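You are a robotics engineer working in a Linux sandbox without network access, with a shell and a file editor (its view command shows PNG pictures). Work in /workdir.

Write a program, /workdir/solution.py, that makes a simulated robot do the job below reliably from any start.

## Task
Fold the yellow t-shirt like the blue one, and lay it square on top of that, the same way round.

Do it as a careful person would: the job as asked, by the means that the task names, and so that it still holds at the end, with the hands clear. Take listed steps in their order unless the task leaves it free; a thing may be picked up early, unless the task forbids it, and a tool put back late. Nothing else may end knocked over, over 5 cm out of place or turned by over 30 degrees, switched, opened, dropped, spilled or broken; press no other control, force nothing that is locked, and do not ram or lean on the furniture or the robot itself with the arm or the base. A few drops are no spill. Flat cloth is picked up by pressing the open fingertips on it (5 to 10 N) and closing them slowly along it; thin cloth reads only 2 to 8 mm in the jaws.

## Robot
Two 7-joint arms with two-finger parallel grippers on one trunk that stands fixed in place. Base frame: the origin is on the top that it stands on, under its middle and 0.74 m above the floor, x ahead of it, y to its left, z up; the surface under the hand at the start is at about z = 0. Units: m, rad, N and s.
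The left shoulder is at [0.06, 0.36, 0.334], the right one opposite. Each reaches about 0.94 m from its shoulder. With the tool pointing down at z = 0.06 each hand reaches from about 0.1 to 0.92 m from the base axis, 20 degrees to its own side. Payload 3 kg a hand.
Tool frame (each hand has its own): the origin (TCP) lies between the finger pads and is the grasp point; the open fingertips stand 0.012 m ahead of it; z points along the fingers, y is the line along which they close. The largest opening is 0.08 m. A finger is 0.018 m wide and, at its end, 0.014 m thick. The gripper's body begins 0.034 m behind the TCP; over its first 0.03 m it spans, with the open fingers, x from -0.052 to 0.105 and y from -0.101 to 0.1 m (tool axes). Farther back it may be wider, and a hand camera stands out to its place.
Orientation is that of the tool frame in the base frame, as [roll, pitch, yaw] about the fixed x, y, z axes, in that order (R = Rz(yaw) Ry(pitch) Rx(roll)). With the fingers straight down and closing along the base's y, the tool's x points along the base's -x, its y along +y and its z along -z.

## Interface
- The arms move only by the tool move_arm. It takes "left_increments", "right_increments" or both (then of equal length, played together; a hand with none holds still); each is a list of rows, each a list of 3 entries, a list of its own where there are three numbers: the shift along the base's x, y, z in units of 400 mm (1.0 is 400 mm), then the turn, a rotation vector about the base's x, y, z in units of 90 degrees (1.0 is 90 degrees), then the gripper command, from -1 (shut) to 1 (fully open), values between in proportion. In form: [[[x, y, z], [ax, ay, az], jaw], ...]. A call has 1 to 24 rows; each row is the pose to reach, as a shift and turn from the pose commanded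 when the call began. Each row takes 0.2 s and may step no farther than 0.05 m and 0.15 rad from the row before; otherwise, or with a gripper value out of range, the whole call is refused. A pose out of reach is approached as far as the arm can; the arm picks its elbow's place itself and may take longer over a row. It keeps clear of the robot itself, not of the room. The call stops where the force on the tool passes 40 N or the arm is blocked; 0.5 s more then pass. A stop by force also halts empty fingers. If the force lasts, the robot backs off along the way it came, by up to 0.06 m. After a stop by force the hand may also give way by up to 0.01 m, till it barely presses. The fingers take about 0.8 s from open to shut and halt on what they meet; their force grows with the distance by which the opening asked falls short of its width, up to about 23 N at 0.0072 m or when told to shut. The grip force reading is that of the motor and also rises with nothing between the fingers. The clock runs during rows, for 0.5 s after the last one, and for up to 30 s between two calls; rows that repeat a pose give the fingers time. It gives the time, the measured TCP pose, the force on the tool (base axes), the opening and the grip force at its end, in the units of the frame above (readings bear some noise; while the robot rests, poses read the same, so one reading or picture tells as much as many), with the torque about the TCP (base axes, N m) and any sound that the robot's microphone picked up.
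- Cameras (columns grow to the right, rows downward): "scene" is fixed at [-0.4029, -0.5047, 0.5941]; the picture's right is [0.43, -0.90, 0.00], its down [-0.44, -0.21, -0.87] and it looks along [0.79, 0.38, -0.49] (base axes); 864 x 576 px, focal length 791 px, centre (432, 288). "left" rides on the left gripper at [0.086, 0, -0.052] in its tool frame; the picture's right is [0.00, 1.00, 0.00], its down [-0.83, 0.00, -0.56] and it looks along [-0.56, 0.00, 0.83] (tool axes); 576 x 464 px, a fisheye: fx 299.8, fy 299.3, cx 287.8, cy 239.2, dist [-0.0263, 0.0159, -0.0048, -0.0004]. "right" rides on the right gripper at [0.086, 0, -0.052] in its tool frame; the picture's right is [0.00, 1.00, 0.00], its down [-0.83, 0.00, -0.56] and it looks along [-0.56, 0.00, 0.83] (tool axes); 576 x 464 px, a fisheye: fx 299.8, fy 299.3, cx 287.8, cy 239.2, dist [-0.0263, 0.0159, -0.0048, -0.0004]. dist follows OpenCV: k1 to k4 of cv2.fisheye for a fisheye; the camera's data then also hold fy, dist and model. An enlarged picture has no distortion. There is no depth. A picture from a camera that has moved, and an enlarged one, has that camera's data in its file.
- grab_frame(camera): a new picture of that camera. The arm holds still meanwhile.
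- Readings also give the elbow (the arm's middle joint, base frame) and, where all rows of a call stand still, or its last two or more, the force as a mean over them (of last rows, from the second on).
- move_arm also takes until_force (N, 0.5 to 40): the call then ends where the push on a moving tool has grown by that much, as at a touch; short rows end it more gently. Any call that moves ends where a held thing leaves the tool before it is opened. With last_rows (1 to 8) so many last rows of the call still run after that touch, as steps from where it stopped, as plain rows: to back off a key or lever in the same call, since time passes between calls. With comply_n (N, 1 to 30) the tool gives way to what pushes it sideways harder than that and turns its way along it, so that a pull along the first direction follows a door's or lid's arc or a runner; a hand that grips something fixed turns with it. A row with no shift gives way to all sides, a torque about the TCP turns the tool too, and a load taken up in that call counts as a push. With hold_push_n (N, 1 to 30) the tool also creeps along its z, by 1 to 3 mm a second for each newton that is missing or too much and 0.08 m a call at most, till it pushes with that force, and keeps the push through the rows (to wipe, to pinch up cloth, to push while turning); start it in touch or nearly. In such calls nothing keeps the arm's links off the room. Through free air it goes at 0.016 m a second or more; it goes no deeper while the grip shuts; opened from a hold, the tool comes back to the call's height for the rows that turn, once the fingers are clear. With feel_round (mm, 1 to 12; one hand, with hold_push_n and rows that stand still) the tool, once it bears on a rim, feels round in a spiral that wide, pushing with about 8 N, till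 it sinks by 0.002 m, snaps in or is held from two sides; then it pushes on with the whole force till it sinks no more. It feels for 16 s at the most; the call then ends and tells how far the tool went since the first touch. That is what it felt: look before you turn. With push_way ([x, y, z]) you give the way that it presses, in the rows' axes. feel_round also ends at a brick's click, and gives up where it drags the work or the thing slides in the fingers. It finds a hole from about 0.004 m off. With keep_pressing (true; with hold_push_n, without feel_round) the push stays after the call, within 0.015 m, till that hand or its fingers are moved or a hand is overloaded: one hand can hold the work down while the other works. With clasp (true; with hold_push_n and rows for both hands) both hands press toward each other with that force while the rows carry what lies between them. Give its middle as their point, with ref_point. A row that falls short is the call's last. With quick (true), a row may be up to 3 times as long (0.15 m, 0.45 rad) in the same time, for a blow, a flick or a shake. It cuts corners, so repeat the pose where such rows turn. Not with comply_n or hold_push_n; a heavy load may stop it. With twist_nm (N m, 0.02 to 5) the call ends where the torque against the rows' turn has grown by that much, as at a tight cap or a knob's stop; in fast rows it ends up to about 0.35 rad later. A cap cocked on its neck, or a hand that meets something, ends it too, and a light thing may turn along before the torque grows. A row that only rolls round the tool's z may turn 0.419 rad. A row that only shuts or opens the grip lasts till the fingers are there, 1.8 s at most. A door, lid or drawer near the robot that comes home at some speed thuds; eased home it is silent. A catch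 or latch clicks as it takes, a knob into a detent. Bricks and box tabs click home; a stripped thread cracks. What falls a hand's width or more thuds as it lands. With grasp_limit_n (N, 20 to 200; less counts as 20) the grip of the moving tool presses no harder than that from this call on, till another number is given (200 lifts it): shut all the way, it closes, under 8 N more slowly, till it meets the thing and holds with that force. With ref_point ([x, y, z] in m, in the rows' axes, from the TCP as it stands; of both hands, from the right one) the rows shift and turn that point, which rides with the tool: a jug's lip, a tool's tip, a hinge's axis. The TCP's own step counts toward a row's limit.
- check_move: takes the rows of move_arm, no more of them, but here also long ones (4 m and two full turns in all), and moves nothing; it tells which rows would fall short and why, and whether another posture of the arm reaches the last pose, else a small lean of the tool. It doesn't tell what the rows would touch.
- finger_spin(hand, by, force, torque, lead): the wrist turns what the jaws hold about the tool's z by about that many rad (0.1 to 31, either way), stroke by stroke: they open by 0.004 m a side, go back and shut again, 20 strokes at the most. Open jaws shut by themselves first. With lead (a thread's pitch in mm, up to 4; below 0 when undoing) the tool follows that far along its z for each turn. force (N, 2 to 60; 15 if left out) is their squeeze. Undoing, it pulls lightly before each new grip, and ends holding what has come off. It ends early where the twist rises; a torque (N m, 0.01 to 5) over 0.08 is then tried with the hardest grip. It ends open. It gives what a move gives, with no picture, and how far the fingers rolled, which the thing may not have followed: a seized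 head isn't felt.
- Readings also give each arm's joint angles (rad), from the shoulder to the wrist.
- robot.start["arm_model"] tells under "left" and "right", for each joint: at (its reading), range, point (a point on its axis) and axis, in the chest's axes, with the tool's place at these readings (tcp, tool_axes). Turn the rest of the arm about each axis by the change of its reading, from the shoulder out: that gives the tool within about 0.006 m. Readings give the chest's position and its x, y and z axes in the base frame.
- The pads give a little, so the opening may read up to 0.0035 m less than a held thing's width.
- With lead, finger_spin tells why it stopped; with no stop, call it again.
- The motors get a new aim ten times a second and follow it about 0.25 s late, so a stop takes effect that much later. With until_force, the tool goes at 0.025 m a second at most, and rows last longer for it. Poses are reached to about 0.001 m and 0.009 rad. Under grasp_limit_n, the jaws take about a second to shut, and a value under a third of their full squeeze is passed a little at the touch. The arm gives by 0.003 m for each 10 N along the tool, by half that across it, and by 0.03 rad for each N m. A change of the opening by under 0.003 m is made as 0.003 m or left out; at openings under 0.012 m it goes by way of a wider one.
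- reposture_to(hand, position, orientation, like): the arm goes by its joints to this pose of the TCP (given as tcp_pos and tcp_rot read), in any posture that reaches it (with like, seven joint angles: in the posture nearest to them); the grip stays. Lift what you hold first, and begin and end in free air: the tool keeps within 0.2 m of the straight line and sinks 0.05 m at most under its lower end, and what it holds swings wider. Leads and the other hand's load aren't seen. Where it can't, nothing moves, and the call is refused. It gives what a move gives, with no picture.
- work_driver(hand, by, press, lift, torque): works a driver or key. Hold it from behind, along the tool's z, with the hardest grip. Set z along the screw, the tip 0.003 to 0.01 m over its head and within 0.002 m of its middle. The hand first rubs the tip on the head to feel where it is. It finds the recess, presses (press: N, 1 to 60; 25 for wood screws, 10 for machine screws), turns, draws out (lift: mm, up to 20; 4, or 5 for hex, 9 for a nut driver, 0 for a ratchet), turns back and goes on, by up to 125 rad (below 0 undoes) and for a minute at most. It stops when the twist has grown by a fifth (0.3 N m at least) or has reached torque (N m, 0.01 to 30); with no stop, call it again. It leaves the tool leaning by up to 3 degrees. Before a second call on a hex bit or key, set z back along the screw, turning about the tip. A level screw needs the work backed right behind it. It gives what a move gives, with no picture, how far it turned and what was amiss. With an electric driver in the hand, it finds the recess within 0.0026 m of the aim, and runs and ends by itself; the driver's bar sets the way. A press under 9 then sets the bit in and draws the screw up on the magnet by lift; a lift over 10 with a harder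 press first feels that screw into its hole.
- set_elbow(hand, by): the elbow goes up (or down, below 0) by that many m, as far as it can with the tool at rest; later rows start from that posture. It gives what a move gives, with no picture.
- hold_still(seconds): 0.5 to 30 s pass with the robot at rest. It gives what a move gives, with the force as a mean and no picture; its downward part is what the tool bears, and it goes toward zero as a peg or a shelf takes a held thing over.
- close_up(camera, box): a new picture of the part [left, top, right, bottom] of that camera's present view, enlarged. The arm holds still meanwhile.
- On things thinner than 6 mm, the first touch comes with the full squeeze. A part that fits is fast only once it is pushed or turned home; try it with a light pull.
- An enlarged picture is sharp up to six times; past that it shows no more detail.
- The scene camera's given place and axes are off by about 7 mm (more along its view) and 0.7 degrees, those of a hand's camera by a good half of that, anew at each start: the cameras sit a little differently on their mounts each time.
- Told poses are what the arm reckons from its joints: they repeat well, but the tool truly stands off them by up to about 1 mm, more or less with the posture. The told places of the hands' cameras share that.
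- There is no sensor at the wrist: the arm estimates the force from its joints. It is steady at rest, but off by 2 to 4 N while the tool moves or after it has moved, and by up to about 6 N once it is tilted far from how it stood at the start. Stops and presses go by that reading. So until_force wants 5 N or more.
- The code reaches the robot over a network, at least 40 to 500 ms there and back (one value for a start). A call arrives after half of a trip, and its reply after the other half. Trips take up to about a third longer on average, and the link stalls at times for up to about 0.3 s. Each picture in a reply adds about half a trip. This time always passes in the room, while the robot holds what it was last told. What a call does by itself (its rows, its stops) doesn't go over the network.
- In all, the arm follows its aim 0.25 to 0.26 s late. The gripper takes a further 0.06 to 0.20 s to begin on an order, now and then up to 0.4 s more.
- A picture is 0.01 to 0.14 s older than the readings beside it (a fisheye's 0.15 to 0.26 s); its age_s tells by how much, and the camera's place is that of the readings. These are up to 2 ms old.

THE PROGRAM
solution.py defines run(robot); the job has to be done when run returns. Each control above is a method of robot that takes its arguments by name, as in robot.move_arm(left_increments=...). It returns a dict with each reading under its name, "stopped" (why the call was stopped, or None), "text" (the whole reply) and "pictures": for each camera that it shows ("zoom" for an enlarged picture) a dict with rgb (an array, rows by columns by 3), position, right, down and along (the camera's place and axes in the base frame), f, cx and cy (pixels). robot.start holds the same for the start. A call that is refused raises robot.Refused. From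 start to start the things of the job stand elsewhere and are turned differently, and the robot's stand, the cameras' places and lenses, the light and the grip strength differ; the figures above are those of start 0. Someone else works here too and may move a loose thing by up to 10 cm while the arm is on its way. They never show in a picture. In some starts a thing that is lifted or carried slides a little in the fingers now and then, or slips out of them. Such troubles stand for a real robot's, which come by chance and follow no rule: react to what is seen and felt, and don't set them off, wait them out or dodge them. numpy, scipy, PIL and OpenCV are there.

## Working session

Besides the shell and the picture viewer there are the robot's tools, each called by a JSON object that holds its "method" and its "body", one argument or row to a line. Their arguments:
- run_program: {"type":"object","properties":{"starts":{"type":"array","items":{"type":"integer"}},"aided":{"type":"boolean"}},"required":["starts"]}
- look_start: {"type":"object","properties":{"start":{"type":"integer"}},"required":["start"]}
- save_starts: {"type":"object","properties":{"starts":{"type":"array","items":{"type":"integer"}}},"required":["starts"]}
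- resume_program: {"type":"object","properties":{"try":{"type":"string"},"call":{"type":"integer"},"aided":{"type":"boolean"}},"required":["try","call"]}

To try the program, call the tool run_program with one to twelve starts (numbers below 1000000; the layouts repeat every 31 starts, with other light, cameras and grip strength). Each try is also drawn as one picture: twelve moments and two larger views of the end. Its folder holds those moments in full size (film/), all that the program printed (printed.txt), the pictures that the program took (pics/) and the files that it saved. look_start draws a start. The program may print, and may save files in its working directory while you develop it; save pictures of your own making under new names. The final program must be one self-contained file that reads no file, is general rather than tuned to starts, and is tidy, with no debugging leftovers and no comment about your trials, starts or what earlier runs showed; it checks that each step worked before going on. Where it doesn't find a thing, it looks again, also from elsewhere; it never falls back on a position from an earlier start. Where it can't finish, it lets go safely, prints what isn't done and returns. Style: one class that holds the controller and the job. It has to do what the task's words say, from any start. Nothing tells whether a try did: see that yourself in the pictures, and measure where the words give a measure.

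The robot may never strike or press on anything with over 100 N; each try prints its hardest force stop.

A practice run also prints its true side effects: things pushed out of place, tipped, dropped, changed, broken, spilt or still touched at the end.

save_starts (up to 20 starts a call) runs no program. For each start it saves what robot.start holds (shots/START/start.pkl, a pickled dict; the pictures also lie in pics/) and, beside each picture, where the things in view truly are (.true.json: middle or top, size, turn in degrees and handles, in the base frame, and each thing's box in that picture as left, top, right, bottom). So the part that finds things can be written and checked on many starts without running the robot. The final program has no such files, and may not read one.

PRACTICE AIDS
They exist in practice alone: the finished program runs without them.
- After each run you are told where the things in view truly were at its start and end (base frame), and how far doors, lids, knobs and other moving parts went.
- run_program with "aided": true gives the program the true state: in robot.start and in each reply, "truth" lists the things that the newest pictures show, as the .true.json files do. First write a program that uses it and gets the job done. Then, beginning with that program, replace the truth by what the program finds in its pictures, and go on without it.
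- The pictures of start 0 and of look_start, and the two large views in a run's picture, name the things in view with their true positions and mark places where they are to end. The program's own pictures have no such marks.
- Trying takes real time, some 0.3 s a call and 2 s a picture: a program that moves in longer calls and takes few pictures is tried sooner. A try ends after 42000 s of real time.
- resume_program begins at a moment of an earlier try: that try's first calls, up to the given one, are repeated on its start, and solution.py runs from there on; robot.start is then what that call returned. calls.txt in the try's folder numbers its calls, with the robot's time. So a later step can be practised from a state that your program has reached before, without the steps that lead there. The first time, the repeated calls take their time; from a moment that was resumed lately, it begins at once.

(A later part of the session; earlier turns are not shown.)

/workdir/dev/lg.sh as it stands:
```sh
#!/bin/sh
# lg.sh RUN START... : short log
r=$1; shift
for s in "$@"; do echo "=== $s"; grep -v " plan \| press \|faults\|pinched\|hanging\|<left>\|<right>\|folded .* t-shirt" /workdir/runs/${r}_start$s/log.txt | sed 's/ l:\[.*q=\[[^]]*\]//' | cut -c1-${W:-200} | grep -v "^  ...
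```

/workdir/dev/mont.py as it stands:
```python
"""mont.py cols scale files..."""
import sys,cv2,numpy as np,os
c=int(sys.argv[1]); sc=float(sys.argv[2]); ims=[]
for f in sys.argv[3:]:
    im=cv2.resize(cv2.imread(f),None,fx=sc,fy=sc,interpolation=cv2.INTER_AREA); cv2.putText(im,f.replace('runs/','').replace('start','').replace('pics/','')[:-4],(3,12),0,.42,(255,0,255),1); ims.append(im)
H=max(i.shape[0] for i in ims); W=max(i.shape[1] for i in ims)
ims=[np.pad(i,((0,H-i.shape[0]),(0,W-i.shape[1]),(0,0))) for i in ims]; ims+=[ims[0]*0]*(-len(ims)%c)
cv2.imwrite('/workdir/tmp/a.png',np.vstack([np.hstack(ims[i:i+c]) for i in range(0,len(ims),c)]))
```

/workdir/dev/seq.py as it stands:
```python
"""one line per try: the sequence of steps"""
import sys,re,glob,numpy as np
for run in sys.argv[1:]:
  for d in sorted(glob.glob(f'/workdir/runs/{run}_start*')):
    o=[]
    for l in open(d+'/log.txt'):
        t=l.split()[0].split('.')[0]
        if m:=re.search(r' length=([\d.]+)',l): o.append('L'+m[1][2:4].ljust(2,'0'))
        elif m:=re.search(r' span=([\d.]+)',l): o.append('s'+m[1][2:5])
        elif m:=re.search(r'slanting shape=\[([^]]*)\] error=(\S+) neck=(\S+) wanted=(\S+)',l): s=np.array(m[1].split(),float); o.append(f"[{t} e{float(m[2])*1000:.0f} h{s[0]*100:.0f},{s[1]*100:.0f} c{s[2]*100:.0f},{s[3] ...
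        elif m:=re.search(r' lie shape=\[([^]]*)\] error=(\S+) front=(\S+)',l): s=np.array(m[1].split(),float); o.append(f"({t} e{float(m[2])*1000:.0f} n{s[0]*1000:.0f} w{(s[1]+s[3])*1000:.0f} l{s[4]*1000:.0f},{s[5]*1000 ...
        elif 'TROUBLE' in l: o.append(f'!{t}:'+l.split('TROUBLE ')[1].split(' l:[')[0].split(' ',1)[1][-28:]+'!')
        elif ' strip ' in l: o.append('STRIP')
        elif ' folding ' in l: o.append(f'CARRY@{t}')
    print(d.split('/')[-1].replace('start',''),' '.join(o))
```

{"method": "run_program", "body": {
  "starts": [57,137,62,72,63,65,69,71,78,84,89,51],
  "aided": true
}}

```text
start 57: the program ran to its end; ended at 497 s after 174 calls; force stops 0; side effects: none; picture: runs/037_start57/film.png
truly, at the start (base frame, m): yellow t-shirt middle [0.204, 0.033, 0.022], its own corners (two of the hem, then the upper outer ends) [[0.149, 0.028, 0.003], [0.21, 0.037, 0.002], [0.214, -0.037, 0.001], [0.202, 0.156, 0.002]], the middle of its top edge [0.259, 0.05, 0.002], 22% lying open; wooden peg middle [0.563, 0.54, 0.012], turned -92.0 degrees; wooden peg middle [0.54, 0.54, 0.012], turned 88.0 degrees; peg tin middle [0.54, 0.54, 0.018], turned -90.0 degrees; wooden peg middle [0.516, 0.54, 0.012], turned -87.0 degrees; folded blue t-shirt middle [0.314, -0.33, 0.031], turned -73.0 degrees; folded white t-shirt middle [0.324, -0.319, 0.01], turned -76.0 degrees
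truly, at the end (base frame, m): yellow t-shirt middle [0.306, -0.336, 0.059], its own corners (two of the hem, then the upper outer ends) [[0.381, -0.245, 0.055], [0.396, -0.354, 0.043], [0.346, -0.263, 0.064], [0.321, -0.371, 0.057]], the middle of its top edge [0.408, -0.29, 0.044], 26% lying open; folded blue t-shirt middle [0.314, -0.33, 0.031], turned -73.0 degrees; folded white t-shirt middle [0.324, -0.319, 0.01], turned -76.0 degrees
Done: the yellow shirt lies folded on the blue one.

start 137: the program ran to its end; ended at 571 s after 207 calls; force stops 0; side effects: none; picture: runs/037_start137/film.png
truly, at the start (base frame, m): yellow t-shirt middle [0.222, 0.056, 0.022], its own corners (two of the hem, then the upper outer ends) [[0.185, 0.015, 0.003], [0.223, 0.063, 0.002], [0.277, 0.013, 0.001], [0.135, 0.143, 0.001]], the middle of its top edge [0.249, 0.107, 0.002], 22% lying open; wooden peg middle [0.563, 0.54, 0.012], turned -92.0 degrees; wooden peg middle [0.54, 0.54, 0.012], turned 88.0 degrees; peg tin middle [0.54, 0.54, 0.018], turned -90.0 degrees; wooden peg middle [0.516, 0.54, 0.012], turned -87.0 degrees; folded blue t-shirt middle [0.301, -0.221, 0.031], turned -98.0 degrees; folded white t-shirt middle [0.311, -0.224, 0.01], turned -101.0 degrees
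truly, at the end (base frame, m): yellow t-shirt middle [0.28, -0.215, 0.054], its own corners (two of the hem, then the upper outer ends) [[0.35, -0.129, 0.022], [0.353, -0.307, 0.044], [0.342, -0.181, 0.054], [0.307, -0.221, 0.046]], the middle of its top edge [0.404, -0.235, 0.043], 30% lying open

start 62: the program ran to its end; ended at 581 s after 238 calls; force stops 0; side effects: none; picture: runs/037_start62/film.png
truly, at the start (base frame, m): yellow t-shirt middle [0.261, -0.151, 0.022], its own corners (two of the hem, then the upper outer ends) [[0.22, -0.189, 0.003], [0.263, -0.144, 0.002], [0.311, -0.2, 0.001], [0.184, -0.055, 0.002]], the middle of its top edge [0.294, -0.104, 0.002], 22% lying open; folded blue t-shirt middle [0.232, -0.598, 0.031], turned -87.0 degrees; folded white t-shirt middle [0.244, -0.592, 0.01], turned -89.0 degrees
truly, at the end (base frame, m): yellow t-shirt middle [0.357, 0.082, 0.012], its own corners (two of the hem, then the upper outer ends) [[0.298, -0.168, 0.008], [0.379, 0.076, 0.016], [0.493, 0.123, 0.008], [0.391, 0.142, 0.02]], the middle of its top edge [0.381, 0.252, 0.004], 37% lying open

start 72: the program ran to its end; ended at 719 s after 306 calls; force stops 0; side effects: none; picture: runs/037_start72/film.png
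truly, at the start (base frame, m): yellow t-shirt middle [0.23, -0.141, 0.022], its own corners (two of the hem, then the upper outer ends) [[0.183, -0.17, 0.003], [0.233, -0.135, 0.002], [0.27, -0.198, 0.001], [0.172, -0.032, 0.002]], the middle of its top edge [0.271, -0.1, 0.002], 22% lying open; folded blue t-shirt middle [0.155, -0.588, 0.031], turned -90.0 degrees; folded white t-shirt middle [0.165, -0.585, 0.01], turned -92.0 degrees; wooden peg middle [0.516, 0.34, 0.012], turned -87.0 degrees; wooden peg middle [0.54, 0.34, 0.012], turned 88.0 degrees; peg tin middle [0.54, 0.34, 0.018], turned -90.0 degrees; wooden peg middle [0.563, 0.34, 0.012], turned -92.0 degrees
truly, at the end (base frame, m): yellow t-shirt middle [0.381, -0.32, 0.008], its own corners (two of the hem, then the upper outer ends) [[0.381, -0.549, 0.011], [0.365, -0.385, 0.002], [0.237, -0.094, 0.012], [0.592, -0.404, 0.006]], the middle of its top edge [0.474, -0.18, 0.002], 60% lying open

start 63: the program ran to its end; ended at 687 s after 270 calls; force stops 0; side effects: sh tee is still touched; picture: runs/037_start63/film.png
truly, at the start (base frame, m): yellow t-shirt middle [0.253, -0.124, 0.022], its own corners (two of the hem, then the upper outer ends) [[0.307, -0.11, 0.003], [0.248, -0.129, 0.002], [0.233, -0.057, 0.001], [0.275, -0.245, 0.002]], the middle of its top edge [0.202, -0.149, 0.002], 22% lying open; folded blue t-shirt middle [0.269, 0.131, 0.031], turned 98.0 degrees; folded white t-shirt middle [0.257, 0.121, 0.01], turned 96.0 degrees
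truly, at the end (base frame, m): yellow t-shirt middle [0.374, -0.129, 0.029], its own corners (two of the hem, then the upper outer ends) [[0.338, -0.13, 0.001], [0.331, -0.161, 0.014], [0.34, -0.153, 0.076], [0.45, -0.238, 0.001]], the middle of its top edge [0.4, -0.126, 0.025], 20% lying open; folded white t-shirt middle [0.257, 0.121, 0.01], turned 96.0 degrees; folded blue t-shirt middle [0.269, 0.131, 0.031], turned 98.0 degrees

start 65: the program ran to its end; ended at 431 s after 147 calls; force stops 0; side effects: none; picture: runs/037_start65/film.png
truly, at the start (base frame, m): yellow t-shirt middle [0.235, -0.148, 0.022], its own corners (two of the hem, then the upper outer ends) [[0.278, -0.113, 0.003], [0.232, -0.155, 0.002], [0.188, -0.097, 0.001], [0.306, -0.249, 0.002]], the middle of its top edge [0.199, -0.194, 0.002], 22% lying open; folded blue t-shirt middle [0.332, 0.112, 0.031], turned 86.0 degrees; folded white t-shirt middle [0.323, 0.113, 0.01], turned 83.0 degrees
truly, at the end (base frame, m): yellow t-shirt middle [0.345, 0.117, 0.058], its own corners (two of the hem, then the upper outer ends) [[0.256, 0.037, 0.044], [0.287, 0.202, 0.051], [0.326, 0.156, 0.049], [0.294, 0.168, 0.066]], the middle of its top edge [0.223, 0.143, 0.043], 27% lying open; folded blue t-shirt middle [0.333, 0.112, 0.031], turned 86.0 degrees; folded white t-shirt middle [0.323, 0.113, 0.01], turned 83.0 degrees
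Done: the yellow shirt lies folded on the blue one.

start 69: the program ran to its end; ended at 675 s after 266 calls; force stops 0; side effects: sh tee is still touched; picture: runs/037_start69/film.png
truly, at the start (base frame, m): yellow t-shirt middle [0.241, -0.138, 0.022], its own corners (two of the hem, then the upper outer ends) [[0.287, -0.107, 0.003], [0.238, -0.145, 0.002], [0.198, -0.082, 0.001], [0.303, -0.245, 0.002]], the middle of its top edge [0.201, -0.18, 0.002], 22% lying open; folded blue t-shirt middle [0.33, 0.235, 0.031], turned 95.0 degrees
truly, at the end (base frame, m): yellow t-shirt middle [0.405, 0.253, 0.052], its own corners (two of the hem, then the upper outer ends) [[0.433, 0.285, 0.054], [0.463, 0.407, 0.002], [0.345, 0.289, 0.047], [0.413, 0.168, 0.04]], the middle of its top edge [0.374, 0.184, 0.043], 24% lying open; folded white t-shirt middle [0.318, 0.23, 0.01], turned 93.0 degrees; folded blue t-shirt middle [0.329, 0.242, 0.031], turned 99.0 degrees

start 71: the program ran to its end; ended at 694 s after 261 calls; force stops 0; side effects: sh tee is still touched; picture: runs/037_start71/film.png
truly, at the start (base frame, m): yellow t-shirt middle [0.228, -0.099, 0.022], its own corners (two of the hem, then the upper outer ends) [[0.277, -0.073, 0.003], [0.224, -0.105, 0.002], [0.192, -0.038, 0.001], [0.277, -0.212, 0.002]], the middle of its top edge [0.184, -0.136, 0.002], 22% lying open
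truly, at the end (base frame, m): yellow t-shirt middle [0.31, -0.365, 0.007], its own corners (two of the hem, then the upper outer ends) [[0.174, -0.12, 0.011], [0.388, -0.216, 0.002], [0.397, -0.55, 0.004], [0.461, -0.297, 0.005]], the middle of its top edge [0.364, -0.531, 0.009], 52% lying open

start 78: the program ran to its end; ended at 660 s after 244 calls; force stops 0; side effects: none; picture: runs/037_start78/film.png
truly, at the start (base frame, m): yellow t-shirt middle [0.239, -0.121, 0.022], its own corners (two of the hem, then the upper outer ends) [[0.293, -0.107, 0.003], [0.234, -0.126, 0.002], [0.218, -0.054, 0.001], [0.261, -0.242, 0.002]], the middle of its top edge [0.188, -0.147, 0.002], 22% lying open; folded blue t-shirt middle [0.318, 0.323, 0.031], turned 90.0 degrees; folded white t-shirt middle [0.308, 0.321, 0.01], turned 87.0 degrees
truly, at the end (base frame, m): yellow t-shirt middle [0.332, 0.331, 0.058], its own corners (two of the hem, then the upper outer ends) [[0.253, 0.283, 0.043], [0.244, 0.393, 0.047], [0.272, 0.412, 0.054], [0.277, 0.385, 0.067]], the middle of its top edge [0.211, 0.333, 0.043], 28% lying open; folded blue t-shirt middle [0.318, 0.323, 0.031], turned 90.0 degrees; folded white t-shirt middle [0.308, 0.321, 0.01], turned 87.0 degrees
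Done: the yellow shirt lies folded on the blue one.

start 84: the program ran to its end; ended at 455 s after 170 calls; force stops 0; side effects: none; picture: runs/037_start84/film.png
truly, at the start (base frame, m): yellow t-shirt middle [0.263, -0.119, 0.022], its own corners (two of the hem, then the upper outer ends) [[0.316, -0.102, 0.003], [0.258, -0.124, 0.002], [0.239, -0.053, 0.001], [0.291, -0.238, 0.002]], the middle of its top edge [0.212, -0.147, 0.002], 22% lying open
truly, at the end (base frame, m): yellow t-shirt middle [0.283, 0.229, 0.055], its own corners (two of the hem, then the upper outer ends) [[0.177, 0.194, 0.043], [0.199, 0.301, 0.049], [0.243, 0.28, 0.051], [0.239, 0.283, 0.067]], the middle of its top edge [0.174, 0.247, 0.044], 26% lying open; folded blue t-shirt middle [0.276, 0.227, 0.031], turned 84.0 degrees; folded white t-shirt middle [0.266, 0.23, 0.01], turned 81.0 degrees
Done: the yellow shirt lies folded on the blue one.

start 89: the program ran to its end; ended at 568 s after 218 calls; force stops 0; side effects: sh tee is still touched; picture: runs/037_start89/film.png
truly, at the start (base frame, m): yellow t-shirt middle [0.232, -0.112, 0.022], its own corners (two of the hem, then the upper outer ends) [[0.279, -0.082, 0.003], [0.229, -0.118, 0.002], [0.191, -0.055, 0.001], [0.291, -0.22, 0.002]], the middle of its top edge [0.191, -0.153, 0.002], 22% lying open
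truly, at the end (base frame, m): yellow t-shirt middle [0.422, 0.183, 0.033], its own corners (two of the hem, then the upper outer ends) [[0.448, 0.268, 0.001], [0.448, 0.338, 0.004], [0.348, 0.202, 0.053], [0.389, 0.102, 0.001]], the middle of its top edge [0.384, 0.074, 0.034], 21% lying open; folded blue t-shirt middle [0.268, 0.164, 0.031], turned 88.0 degrees; folded white t-shirt middle [0.258, 0.163, 0.01], turned 85.0 degrees

start 51: the program ran to its end; ended at 735 s after 266 calls; force stops 0; side effects: none; picture: runs/037_start51/film.png
truly, at the start (base frame, m): yellow t-shirt middle [0.177, -0.062, 0.022], its own corners (two of the hem, then the upper outer ends) [[0.139, -0.102, 0.003], [0.179, -0.055, 0.002], [0.231, -0.107, 0.001], [0.094, 0.029, 0.002]], the middle of its top edge [0.207, -0.012, 0.002], 21% lying open; folded blue t-shirt middle [0.255, -0.501, 0.031], turned -73.0 degrees; folded white t-shirt middle [0.264, -0.49, 0.01], turned -76.0 degrees
truly, at the end (base frame, m): yellow t-shirt middle [0.363, -0.139, 0.013], its own corners (two of the hem, then the upper outer ends) [[0.388, -0.127, 0.023], [0.291, 0.126, 0.013], [0.382, -0.202, 0.018], [0.426, -0.237, 0.001]], the middle of its top edge [0.396, -0.29, 0.002], 36% lying open
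```

```bash
cd /workdir; cp -r src tmp/src_037; python dev/seq.py 037; for s in 57 137 62 72 63 65 69 71 78 84 89 51; do echo == $s; grep -E "TROUBLE| check | packet | strip " runs/037_start$s/log.txt | cut -c1-190; done
```

```text
037_137 L35 L51 s492 [111 e10 h36,15 c11,-26 -] L47 s458 L52 s515 [219 e4 h37,20 c7,-23 +] L47 s528 [290 e5 h43,15 c7,-17 +] s394 (331 e3 n105 w285 l413,425 B) s393 (371 e3 n81 w228 l424,422 F) s394 (410 e3 n78 w231 l423,434 B) STRIP CARRY@537 !569:e shirt is not folded neatly!
037_51 L29 L52 s504 [97 e6 h46,13 c4,-18 +] s38 (143 e5 n106 w216 l404,435 F) s395 (184 e5 n84 w306 l435,410 B) s371 (221 e6 n111 w230 l436,397 B) s394 (265 e5 n79 w256 l437,392 B) !265:rt does not come to lie flat! L42 L48 s452 L50 s443 L49 s456 L46 s458 [454 e7 h44,16 c1,-9 +] L52 s483 L52 s495 [565 e20 h44,12 c2,-15 +] L52 L52 s464 L45 s474 [688 e7 h42,19 c5,-10 +] s394 (734 e22 n25 w39 l448,362 B) !734:rt does not come to lie flat!
037_57 L29 L46 s469 L49 s414 L52 s513 [161 e5 h43,16 c7,-20 +] s393 (208 e5 n104 w272 l407,427 F) s393 (251 e3 n86 w250 l426,426 B) STRIP !391:a pinch caught too little! CARRY@456
037_62 !23: hand met the table too hard! L39 L45 s519 [126 e5 h40,18 c7,-21 +] s394 (168 e4 n119 w304 l413,425 B) s394 (206 e2 n81 w237 l427,430 F) s39 (244 e2 n87 w243 l427,436 B) STRIP CARRY@347 !385:s not of the blue one's size! !411: does not hang from the hand! L28 L51 s449 L52 s505 [535 e5 h41,21 c5,-13 +] s393 (581 e27 n20 w63 l454,347 B) !581:rt does not come to lie flat!
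037_63 L33 L52 s456 L48 s475 [122 e6 h35,16 c6,-22 -] L45 s451 L52 s484 [211 e7 h36,22 c-3,-11 +] L52 s504 [274 e8 h40,14 c10,-26 -] L43 s483 !321:irt slipped from the fingers! !360: does not hang from the hand! L40 L47 s452 L49 s505 [485 e13 h42,23 c6,-11 +] L52 s486 L52 s511 [582 e13 h40,20 c5,-12 +] L48 s47 L40 L52 s451
037_65 L34 L51 s494 [109 e7 h46,16 c6,-17 +] s372 (160 e5 n105 w285 l422,418 B) s394 (202 e4 n78 w205 l433,418 F) s393 (246 e4 n81 w229 l431,419 B) STRIP CARRY@375
037_69 L37 L48 s471 L52 s528 [123 e4 h43,18 c5,-18 -] L45 s528 [189 e15 h41,23 c3,-8 +] L47 s45 L48 s466 L52 s525 [315 e5 h43,18 c4,-14 +] s393 (361 e4 n112 w282 l419,431 F) s395 (402 e3 n81 w222 l424,434 B) STRIP CARRY@520 !557:e shirt is not folded neatly! L39 L50 s44 L44 s414 L51 !673:omething stands under a hand!
037_71 L38 L50 s506 [93 e8 h41,17 c4,-17 -] L45 s487 L52 s522 [194 e4 h42,17 c1,-18 +] s372 (241 e4 n103 w292 l398,438 B) s394 (280 e3 n78 w234 l424,437 F) s393 (319 e2 n82 w225 l426,440 B) STRIP CARRY@446 !479:e shirt is not folded neatly! L35 L51 s491 [571 e8 h42,19 c2,-7 +] L45 s471 L52 s513 [670 e7 h43,19 c3,-10 +]
037_72 L29 L51 s501 [91 e11 h42,20 c2,-10 +] L52 s523 [157 e14 h41,16 c13,-27 +] L49 s528 [224 e8 h38,21 c9,-24 +] !249:a pinch caught too little! [258 e9 h38,21 c9,-23 +] !276:a pinch caught too little! [286 e9 h38,21 c9,-24 +] !306:a pinch caught too little! [316 e9 h39,21 c9,-23 +] !346:a pinch caught too little! L52 L52 !422: hand met the table too hard! L49 L41 L51 s431 L44 s434 L50 s47 [600 e5 h38,16 c10,-24 +] !623:a pinch caught too little! [631 e5 h38,17 c10,-25 +] !662:a pinch caught too little! [672 e5 h38,16 c10,-25 +] !693:a pinch caught too little! [705 e5 h38,16 c10,-25 +] !718:omething stands under a hand!
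037_78 L38 L46 s516 [93 e5 h42,18 c5,-16 -] L43 s431 L52 s507 [190 e9 h36,22 c-2,-11 +] L50 s505 [258 e9 h37,15 c8,-24 -] L42 s457 L52 s53 [363 e6 h43,15 c8,-21 +] s372 (414 e4 n103 w260 l410,418 B) s393 (458 e2 n85 w224 l423,430 F) s388 (502 e2 n86 w212 l418,429 B) STRIP CARRY@618
037_84 L33 L51 s491 [97 e10 h31,20 c7,-23 -] L52 s529 [167 e5 h40,17 c7,-22 +] s353 (217 e10 n105 w188 l367,378 B) s394 (260 e3 n77 w233 l420,434 F) s39 (300 e3 n84 w226 l424,432 B) STRIP CARRY@416
037_89 L35 L52 s475 L52 s48 [127 e6 h33,18 c8,-23 -] L52 s51 [190 e7 h40,20 c4,-22 +] s349 (235 e5 n115 w287 l385,431 B) s394 (275 e3 n81 w244 l430,437 F) s394 (315 e3 n90 w235 l432,439 B) STRIP CARRY@440 !502:s not lie square on the pile! L36 L51 !566:omething stands under a hand!
== 57
 282.9  2696 strip box=[0.366 0.063 1.545 0.416 0.168] over=0.005
 339.0  2946 packet box=[0.363 0.127 1.595 0.204 0.175] over=0.006 fill=1.004
 391.4  3210 state TROUBLE stack a pinch caught too little l:[ 0.438  0.026  0.048 -3.154 -0.015 -0.11 ] F[0.7, 0.4, -0.1] w=0.0246 q=[0.3, 0.5, 0.3, 2.3, -0.5, 0.5, -2.1] r:[ 0.293  0.023  
 407.2  3227 packet box=[0.366 0.124 1.54  0.203 0.176] over=0.005 fill=0.998
 487.5  3857 packet box=[ 0.316 -0.339  0.3    0.215  0.18 ] over=0.008 fill=0.993
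 487.5  3863 check front=0.613 offset=[-0.004 -0.007] bare=0.0 rough=0.11299999803304672 miss=0.014 turn=-0.007 size=[0.226 0.193]
== 137
 438.6  3966 strip box=[0.318 0.267 1.376 0.419 0.166] over=0.005
 490.5  4141 packet box=[0.263 0.093 1.418 0.201 0.175] over=0.009 fill=1.011
 569.6  4752 packet box=[ 0.289 -0.209 -0.164  0.225  0.2  ] over=0.017 fill=0.986
 569.6  4752 state TROUBLE check the shirt is not folded neatly l:[ 0.379  0.34   0.52  -0.001  0.346 -0.004] F[2.6, 0.4, 0.3] w=0.0777 q=[0.1, -0.5, -0.0, 2.0, 0.0, 1.9, 0.1] r:[ 0.36  -0.2
== 62
  23.2   123 state TROUBLE shake_out a hand met the table too hard l:[ 0.338 -0.18   0.021 -0.445 -0.002  0.002] F[-1.6, -1.6, 2.9] w=0.011 q=[0.8, 0.7, 0.3, 2.0, -0.3, 0.5, 0.9] r:[ 0.359 -
 271.4  2316 strip box=[ 0.365 -0.073 -1.583  0.422  0.167] over=0.004
 322.9  2574 packet box=[ 0.355 -0.081 -1.638  0.203  0.18 ] over=0.012 fill=1.02
 376.6  3092 packet box=[ 0.24  -0.596  0.024  0.201  0.178] over=0.012 fill=1.032
 376.6  3098 check front=0.7 offset=[-0.01   0.009] bare=0.057 rough=0.11599999666213989 miss=0.019 turn=-0.045 size=[0.212 0.2  ]
 385.1  3098 state TROUBLE check the shirt is not of the blue one's size l:[ 0.379  0.305  0.52  -0.011  0.353 -0.002] F[-2.5, -2.5, -0.2] w=0.0781 q=[0.1, -0.5, 0.0, 2.0, 0.1, 1.9, 0.1] r:[
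 411.8  3369 state TROUBLE shake_out the shirt does not hang from the hand l:[ 0.4    0.251  0.34  -1.517  0.297 -0.271] F[-2.7, -1.2, -0.8] w=0.0781 q=[0.4, -0.4, 0.0, 2.4, -0.1, 1.5, -1.0]
 581.1  4773 state TROUBLE fold_side the shirt does not come to lie flat l:[0.42  0.02  0.52  0.002 0.351 0.001] F[-2.0, -3.1, -1.2] w=0.079 q=[0.1, -0.0, 0.6, 1.6, 0.2, 1.9, 0.7] r:[ 0.38  
== 72
 249.2  2293 state TROUBLE open_out a pinch caught too little l:[ 0.513 -0.343  0.048 -1.917 -0.365  0.03 ] F[-0.1, -1.2, -2.9] w=0.025 q=[0.8, 1.3, 0.2, 0.8, 0.1, 0.9, -1.1] r:[ 0.404 -0.28
 276.9  2379 state TROUBLE open_out a pinch caught too little l:[ 0.512 -0.341  0.047 -1.945 -0.361  0.025] F[0.8, -0.8, -1.0] w=0.025 q=[0.8, 1.3, 0.3, 0.8, 0.1, 0.9, -1.1] r:[ 0.403 -0.282
 306.2  2476 state TROUBLE open_out a pinch caught too little l:[ 0.513 -0.341  0.048 -1.95  -0.365  0.027] F[-0.4, -2.6, -0.9] w=0.025 q=[0.8, 1.3, 0.3, 0.8, 0.0, 0.9, -1.1] r:[ 0.403 -0.28
 346.5  2681 state TROUBLE open_out a pinch caught too little l:[ 0.513 -0.338  0.044 -1.929 -0.356  0.008] F[0.2, -1.0, -3.1] w=0.0246 q=[0.7, 1.4, 0.5, 0.7, -0.2, 0.9, -1.0] r:[ 0.404 -0.2
 422.4  3242 state TROUBLE shake_out a hand met the table too hard l:[ 0.41  -0.177  0.018 -1.51  -0.002  0.006] F[-0.2, -2.5, 2.3] w=0.0117 q=[0.4, 0.9, 0.6, 1.8, -0.8, 0.7, -0.0] r:[ 0.41 
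 623.7  5135 state TROUBLE open_out a pinch caught too little l:[ 0.553 -0.364  0.045  1.569  0.777 -0.002] F[1.8, -1.0, -1.6] w=0.0254 q=[0.8, 1.4, 0.4, 0.8, 0.4, 0.4, 2.0] r:[ 0.42  -0.31 
 662.9  5168 state TROUBLE open_out a pinch caught too little l:[ 0.56  -0.362  0.067 -1.518 -0.59   0.121] F[0.1, -1.4, -1.0] w=0.025 q=[0.8, 1.3, 0.3, 0.8, 0.0, 0.5, -0.7] r:[ 0.379 -0.34 
 693.7  5253 state TROUBLE open_out a pinch caught too little l:[ 0.562 -0.364  0.045  1.734  0.831  0.002] F[1.9, 0.2, -2.9] w=0.0254 q=[0.9, 1.4, 0.2, 0.8, 0.7, 0.3, 1.9] r:[ 0.421 -0.309 
 718.7  5274 state TROUBLE open_out something stands under a hand l:[ 0.572 -0.36   0.035 -1.573 -0.588  0.18 ] F[0.7, -1.7, -1.3] w=0.039 q=[0.9, 1.6, 0.2, 0.4, 0.1, 0.6, -0.8] r:[ 0.42  -0
== 63
 321.8  3281 state TROUBLE open_out the shirt slipped from the fingers l:[ 0.419  0.087  0.367 -1.243 -0.002  0.004] F[-0.5, -0.5, 0.2] w=0.0 q=[1.2, -0.4, -0.5, 2.3, -0.2, 1.2, -0.4] r:[ 0.
 360.4  3651 state TROUBLE shake_out the shirt does not hang from the hand l:[ 0.4    0.18   0.34  -1.447  0.18   0.053] F[-0.6, 0.7, -0.3] w=0.0801 q=[1.1, -0.5, -0.5, 2.5, -0.4, 1.3, -0.6]
== 65
 274.1  2428 strip box=[ 0.306 -0.369 -1.647  0.413  0.153] over=0.012
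 326.7  2718 packet box=[ 0.301 -0.17  -1.616  0.202  0.168] over=0.008 fill=1.015
 421.2  3555 packet box=[0.33  0.111 3.042 0.226 0.176] over=0.008 fill=1.003
 421.2  3561 check front=0.818 offset=[0.    0.004] bare=0.0 rough=0.08500000089406967 miss=0.013 turn=-0.056 size=[0.236 0.182]
== 69
 427.5  3853 strip box=[ 0.304 -0.371 -1.631  0.418  0.157] over=0.005
 473.3  4031 packet box=[ 0.286 -0.081 -1.653  0.206  0.169] over=0.007 fill=1.01
 557.9  4518 packet box=[ 0.338  0.239 -3.085  0.216  0.182] over=0.016 fill=1.011
 557.9  4518 state TROUBLE check the shirt is not folded neatly l:[ 0.365  0.234  0.52  -0.004  0.349  0.004] F[1.5, 1.0, 0.3] w=0.0784 q=[0.1, -0.5, 0.2, 2.0, 0.2, 1.9, 0.3] r:[ 0.381 -0.34
 673.7  5379 state TROUBLE shake_out something stands under a hand l:[ 0.41   0.309  0.303 -1.798  0.002  0.   ] F[-2.1, 0.1, 0.3] w=0.0052 q=[0.2, -0.6, -0.1, 2.7, -0.1, 1.0, -1.6] r:[ 0.38
== 71
 346.0  3129 strip box=[ 0.286 -0.382 -1.615  0.42   0.157] over=0.007
 401.7  3425 packet box=[ 0.275 -0.082 -1.64   0.214  0.158] over=0.005 fill=1.016
 479.3  4022 packet box=[ 0.348  0.282 -2.992  0.207  0.179] over=0.021 fill=1.007
 479.3  4022 state TROUBLE check the shirt is not folded neatly l:[ 0.382  0.279  0.52  -0.006  0.351 -0.002] F[2.5, -1.8, 1.3] w=0.0782 q=[0.8, -0.5, -0.4, 2.0, -0.1, 1.9, 0.4] r:[ 0.379 -0
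== 78
 532.0  4390 strip box=[ 0.323 -0.363 -1.635  0.415  0.164] over=0.004
 576.7  4583 packet box=[ 0.316 -0.083 -1.626  0.202  0.166] over=0.008 fill=1.012
 649.5  5048 packet box=[ 0.328  0.328 -3.13   0.234  0.18 ] over=0.008 fill=1.015
 649.5  5055 check front=0.87 offset=[0.004 0.   ] bare=0.0 rough=0.0689999982714653 miss=0.013 turn=0.004 size=[0.243 0.192]
== 84
 327.3  2949 strip box=[ 0.313 -0.372 -1.61   0.419  0.166] over=0.004
 367.4  3182 packet box=[ 0.304 -0.075 -1.648  0.204  0.167] over=0.007 fill=1.014
 447.3  3936 packet box=[0.278 0.225 3.054 0.217 0.175] over=0.01 fill=1.022
 447.3  3941 check front=0.754 offset=[0.    0.005] bare=0.0 rough=0.06400000303983688 miss=0.01 turn=0.003 size=[0.227 0.19 ]
== 89
 341.7  3022 strip box=[ 0.314 -0.371 -1.632  0.424  0.168] over=0.004
 393.6  3284 packet box=[ 0.309 -0.084 -1.635  0.204  0.175] over=0.007 fill=1.015
 492.1  3986 packet box=[0.27  0.183 2.998 0.217 0.185] over=0.009 fill=1.007
 492.1  3992 check front=0.698 offset=[ 0.    -0.003] bare=0.0 rough=0.09200000017881393 miss=0.025 turn=-0.094 size=[0.227 0.201]
 502.5  3992 state TROUBLE check the shirt does not lie square on the pile l:[0.36  0.402 0.3   0.002 0.567 0.001] F[0.3, -1.2, 1.0] w=0.0799 q=[0.2, -0.4, -0.3, 2.5, -0.1, 1.6, 0.0] r:[ 0.3
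 566.4  4580 state TROUBLE shake_out something stands under a hand l:[ 0.41   0.24   0.307 -1.814 -0.002  0.   ] F[0.7, 0.1, -0.3] w=0.0043 q=[0.6, -0.5, -0.3, 2.7, -0.2, 1.0, -1.3] r:[ 0.38
== 51
 265.7  2321 state TROUBLE fold_side the shirt does not come to lie flat l:[ 0.42   0.06   0.519  0.002  0.358 -0.002] F[1.3, 1.0, 0.8] w=0.079 q=[0.6, -0.1, 0.0, 1.7, 0.2, 1.9, 0.6] r:[ 0.3
 734.6  5761 state TROUBLE fold_side the shirt does not come to lie flat l:[ 0.38   0.36   0.52  -0.006  0.347 -0.004] F[2.8, -2.0, 1.4] w=0.0774 q=[-0.0, -0.5, 0.0, 2.0, 0.0, 1.9, -0.0] r:[
```

```bash
cd /workdir && python dev/oncheck.py 037_57 037_65 037_78 037_84 037_137 037_69 037_89 2>&1 | tail -20
```

```text
    packet box=[ 0.338  0.239 -3.085  0.216  0.182] over=0.016 fill=1.011
    not neat
    check front=0.732 offset=[0.006 0.016] bare=0.0 rough=0.09799999743700027 miss=0.022 turn=-0.05 size=[0.229 0.21 ]
    the shirt is not of the blue one's size
037_69 259_zoom.png
    packet box=[ 0.337  0.238 -3.074  0.216  0.183] over=0.014 fill=1.009
    check front=0.739 offset=[0.006 0.017] bare=0.0 rough=0.09799999743700027 miss=0.022 turn=-0.039 size=[0.228 0.21 ]
    the collar does not show in the middle
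037_89 206_zoom.png
    packet box=[0.261 0.188 3.089 0.214 0.184] over=0.01 fill=1.014
    check front=0.693 offset=[-0.005 -0.004] bare=0.004 rough=0.08900000154972076 miss=0.024 turn=-0.003 size=[0.222 0.203]
    the shirt does not lie square on the pile
037_89 217_zoom.png
    packet box=[0.271 0.183 2.999 0.217 0.185] over=0.009 fill=1.007
    check front=0.71 offset=[ 0.    -0.003] bare=0.002 rough=0.09300000220537186 miss=0.024 turn=-0.093 size=[0.227 0.201]
    the shirt does not lie square on the pile
037_89 230_zoom.png
    packet box=[0.27  0.182 2.998 0.217 0.185] over=0.009 fill=1.007
    check front=0.735 offset=[ 0.    -0.003] bare=0.001 rough=0.0949999988079071 miss=0.024 turn=-0.094 size=[0.227 0.201]
    the shirt does not lie square on the pile
```

View /workdir/tmp/a.png

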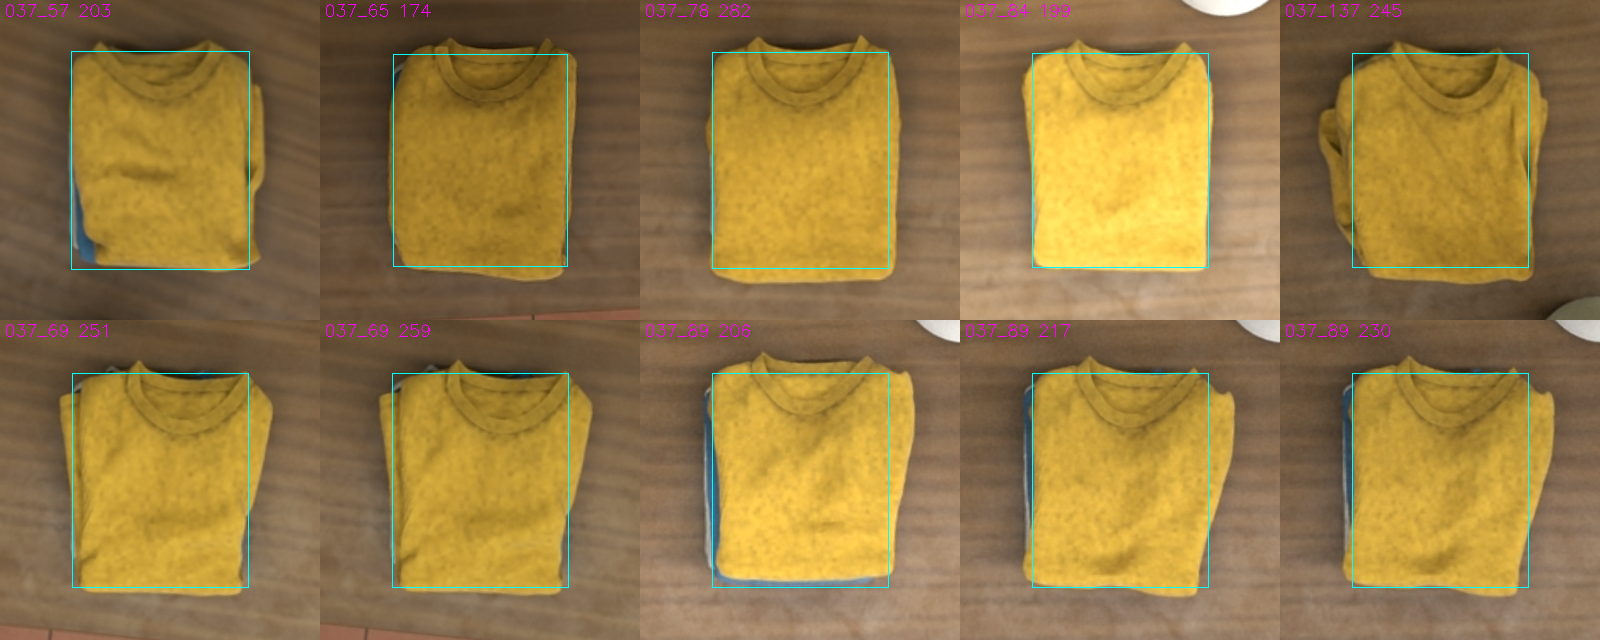

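```bash
cd /workdir && W=230 dev/lg.sh 037 72 | grep -v STOP | sed -n '/^ 22[0-9]/,/^ 35[0-9]/p' | cut -c1-260 | head -60; ls runs/037_start72/*.png
```

```text
 222.2  2134 survey table=[ 0.668 -0.934  0.484] walls=[-0.2    0.668 -0.954  0.504] pile=[ 0.16  -0.597  0.028  0.217  0.178] shirt=[ 0.373 -0.283]
 224.4  2138 slanting shape=[ 0.385  0.207  0.086 -0.24   0.132  1.109  0.021  0.281] error=0.008 neck=1 wanted=1
 249.2  2293 state TROUBLE open_out a pinch caught too little
 256.2  2300 survey table=[ 0.666 -0.936  0.484] walls=[-0.2    0.666 -0.956  0.504] pile=[ 0.161 -0.598  0.034  0.218  0.179] shirt=[ 0.373 -0.283]
 258.5  2304 slanting shape=[ 0.385  0.208  0.087 -0.234  0.14   1.117 -0.188  0.287] error=0.009 neck=1 wanted=1
 276.9  2379 state TROUBLE open_out a pinch caught too little
 284.1  2386 survey table=[ 0.668 -0.936  0.484] walls=[-0.2    0.668 -0.956  0.504] pile=[ 0.161 -0.597  0.031  0.217  0.179] shirt=[ 0.374 -0.282]
 286.4  2390 slanting shape=[ 0.385  0.207  0.088 -0.235  0.124  1.103 -0.19   0.286] error=0.009 neck=1 wanted=1
 306.2  2476 state TROUBLE open_out a pinch caught too little
 313.8  2483 survey table=[ 0.668 -0.936  0.482] walls=[-0.2    0.668 -0.956  0.502] pile=[ 0.161 -0.597  0.028  0.217  0.179] shirt=[ 0.374 -0.282]
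 316.2  2487 slanting shape=[ 0.387  0.207  0.087 -0.233  0.114  1.122 -0.179  0.286] error=0.009 neck=1 wanted=1
 346.5  2681 state TROUBLE open_out a pinch caught too little
 353.9  2688 survey table=[ 0.668 -0.936  0.484] walls=[-0.2    0.668 -0.956  0.504] pile=[ 0.161 -0.598  0.033  0.217  0.179] shirt=[ 0.381 -0.283]
runs/037_start72/film.png
runs/037_start72/v01_tip.png
runs/037_start72/v02_tip.png
runs/037_start72/v03_slanting.png
runs/037_start72/v04_tip.png
runs/037_start72/v05_slanting.png
runs/037_start72/v06_tip.png
runs/037_start72/v07_slanting.png
runs/037_start72/v08_slanting.png
runs/037_start72/v09_slanting.png
runs/037_start72/v10_slanting.png
runs/037_start72/v11_tip.png
runs/037_start72/v12_tip.png
runs/037_start72/v13_tip.png
runs/037_start72/v14_tip.png
runs/037_start72/v15_tip.png
runs/037_start72/v16_tip.png
runs/037_start72/v17_tip.png
runs/037_start72/v18_slanting.png
runs/037_start72/v19_slanting.png
runs/037_start72/v20_slanting.png
runs/037_start72/v21_slanting.png
```

```bash
cd /workdir && for s in 69 89; do W=300 dev/lg.sh 037 $s | tail -12 | cut -c1-330; ls runs/037_start$s/v*.png | tail -3; done; cat dev/crop.py
```

```text
 585.1  4758 state length=0.394
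 609.2  4912 state length=0.5
 619.4  4980 STOP stopped in row 6 (right hand): the force on the tool changed by as much as was asked; the commanded pose now lies on the row's line, as far 
 629.6  5079 STOP stopped in row 3 (right hand): the force on the tool changed by as much as was asked; the commanded pose now lies on the row's line, as far 
 629.6  5079 state span=0.44
 634.9  5110 state length=0.444
 660.1  5278 STOP stopped in row 2 (right hand): the force on the tool changed by as much as was asked; the commanded pose now lies on the row's line, as far 
 660.1  5278 state span=0.414
 663.6  5307 state length=0.514
 673.7  5379 STOP stopped in row 4 (right hand): the force on the tool changed by as much as was asked; the commanded pose now lies on the row's line, as far 
 673.7  5379 state TROUBLE shake_out something stands under a hand
 675.2  5394 enough
runs/037_start69/v24_tip.png
runs/037_start69/v25_tip.png
runs/037_start69/v26_tip.png
 471.9  3860 square miss=0.025 shift=[-0.012  0.012] turn=0.003
 471.9  3860 pull
 492.1  3984 square miss=0.024 shift=[-0.002  0.01 ] turn=0.093
 492.1  3986 packet box=[0.27  0.183 2.998 0.217 0.185] over=0.009 fill=1.007
 492.1  3992 check front=0.698 offset=[ 0.    -0.003] bare=0.0 rough=0.09200000017881393 miss=0.025 turn=-0.094 size=[0.227 0.201]
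 502.5  3992 state TROUBLE check the shirt does not lie square on the pile
 505.1  3995 survey table=[ 0.512 -0.83   0.574] walls=[-0.213  1.    -0.85   0.594] pile=[0.271 0.176 3.092 0.215 0.178] shirt=[0.26  0.166]
 528.8  4208 state length=0.364
 557.4  4505 state length=0.516
 566.4  4580 STOP stopped in row 4 (right hand): the force on the tool changed by as much as was asked; the commanded pose now lies on the row's line, as far 
 566.4  4580 state TROUBLE shake_out something stands under a hand
 568.0  4594 enough
runs/037_start89/v22_packet.png
runs/037_start89/v23_tip.png
runs/037_start89/v24_tip.png
"""crop.py out cols 'run_start:index,index' ... : rectified crops of zoom pictures around the yellow shirt"""
import sys; sys.path[:0]=['/workdir/dev','/workdir']
import numpy as np, cv2, glob, vis, os
from solution import *
x=ShirtFolder.__new__(ShirtFolder); ims=[]; cols=int(sys.argv[2]); R=float(os.environ.get('R',.16)); N=int(os.environ.get('N',400))
for a in sys.argv[3:]:
    r,ks=a.split(':'); z=sorted(glob.glob(f"/workdir/runs/{r.replace('_','_start')}/pics/*zoom.png"))
    for k in map(int,ks.split(',')):
        p=vis.load(z[k]); m=x.yellow(x.top_view(p,.03)); c=MAP[m].mean(0) if m.any() else np.array([.3,0])
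        g=np.stack(np.meshgrid(c[0]+np.linspace(R,-R,N),c[1]+np.linspace(R,-R,N),indexing='ij'),2)
        im=np.ascontiguousarray(x.sample(p,np.dstack([g,np.full(g.shape[:2],0.03)]))[...,::-1])
        cv2.putText(im,f'{r} {os.path.basename(z[k])[:3]}',(4,16),0,.55,(255,0,255),1); ims.append(im)
ims+=[ims[0]*0]*(-len(ims)%cols)
cv2.imwrite(sys.argv[1],np.vstack([np.hstack(ims[i:i+cols]) for i in range(0,len(ims),cols)]))
```

```bash
cd /workdir && grep -E "pinched|press" runs/037_start72/log.txt | awk '$1>230 && $1<350 || $1>610' | cut -c1-200; python dev/mont.py 4 1 runs/037_start72/v0[357]_slanting.png runs/037_start72/v18_slanting.png runs/037_start69/v26_tip.png runs/037_start89/v24_tip.png runs/037_start63/v*slanting.png
```

```text
 238.2  2168 press z=[18.6] push=[0.8] gave=[4.8]
 246.4  2270 pinched l:[ 0.513 -0.344  0.019 -1.918 -0.366  0.03 ] F[-1.6, 0.1, -1.7] w=0.002 q=[0.9, 1.4, 0.2, 0.6, 0.1, 0.9, -1.1] r:[ 0.404 -0.283  0.519 -0.006  0.351  0.   ] F[1.4, 1.7, -1.1] w=0
 271.6  2330 press z=[17.3] push=[-0.4] gave=[3.5]
 273.9  2355 pinched l:[ 0.512 -0.341  0.017 -1.946 -0.361  0.025] F[-0.9, -0.2, -0.4] w=0.002 q=[0.9, 1.4, 0.3, 0.6, 0.1, 0.9, -1.1] r:[ 0.403 -0.282  0.52   0.002  0.351 -0.002] F[-0.3, 1.0, -1.6] w
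 300.4  2414 press z=[18.7] push=[1.9] gave=[4.9]
 303.0  2442 pinched l:[ 0.514 -0.342  0.019 -1.95  -0.365  0.028] F[0.0, -2.3, 0.1] w=0.002 q=[0.8, 1.4, 0.3, 0.6, 0.0, 0.9, -1.1] r:[ 0.403 -0.281  0.52   0.001  0.35  -0.004] F[0.3, 0.8, 0.0] w=0.0
 330.2  2519 press z=[17.] push=[0.8] gave=[0.574]
 332.1  2541 press z=[16.6] push=[1.1] gave=[1.247]
 333.1  2551 press z=[16.4] push=[3.2] gave=[1.721]
 334.1  2561 press z=[16.4] push=[3.3] gave=[2.195]
 335.1  2570 press z=[16.3] push=[4.6] gave=[2.568]
 342.6  2642 pinched l:[ 0.513 -0.339  0.016 -1.929 -0.358  0.009] F[2.0, -1.3, 2.8] w=0.0023 q=[0.8, 1.5, 0.5, 0.6, -0.2, 0.9, -1.0] r:[ 0.404 -0.282  0.521 -0.     0.351  0.004] F[-0.8, 1.1, -2.2] w
 613.9  5077 press z=[17.6] push=[0.3] gave=[1.773]
 614.9  5082 press z=[17.1] push=[0.2] gave=[2.446]
 615.9  5087 press z=[16.7] push=[0.9] gave=[2.719]
 617.1  5093 press z=[16.5] push=[2.3] gave=[2.792]
 620.7  5115 pinched l:[ 0.553 -0.365  0.016  1.569  0.777 -0.004] F[0.6, -0.6, 1.4] w=0.0023 q=[0.8, 1.6, 0.4, 0.6, 0.4, 0.5, 2.0] r:[ 0.42  -0.31   0.52   0.006  0.352 -0.001] F[-0.7, 2.2, -1.1] w=0
 650.3  5157 press z=[28.] push=[1.4] gave=[14.2]
 651.4  5157 press z=[28.9] push=[-0.2] gave=[13.6]
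 652.4  5158 press z=[29.8] push=[-0.6] gave=[13.]
 653.4  5159 press z=[31.9] push=[-0.2] gave=[13.6]
 654.4  5159 press z=[33.] push=[-0.6] gave=[13.2]
 655.4  5160 press z=[34.3] push=[-1.] gave=[13.]
 656.4  5160 press z=[36.2] push=[-0.2] gave=[13.4]
 657.4  5161 press z=[37.] push=[-0.6] gave=[12.7]
 659.7  5165 pinched l:[ 0.561 -0.362  0.037 -1.518 -0.59   0.121] F[-0.4, -0.7, -1.6] w=0.0 q=[0.8, 1.4, 0.3, 0.7, 0.0, 0.5, -0.7] r:[ 0.379 -0.34   0.52  -0.004  0.347  0.002] F[-0.9, 1.6, -0.5] w=0
 685.6  5195 press z=[16.7] push=[0.5] gave=[0.893]
 686.6  5200 press z=[16.6] push=[0.5] gave=[1.185]
 687.6  5206 press z=[16.2] push=[2.] gave=[1.078]
 690.7  5227 pinched l:[ 0.562 -0.365  0.016  1.732  0.832 -0.001] F[0.0, -1.1, 0.3] w=0.0023 q=[0.9, 1.5, 0.2, 0.6, 0.7, 0.4, 2.0] r:[ 0.421 -0.309  0.52  -0.004  0.347  0.002] F[0.1, 0.0, -1.1] w=0.
```

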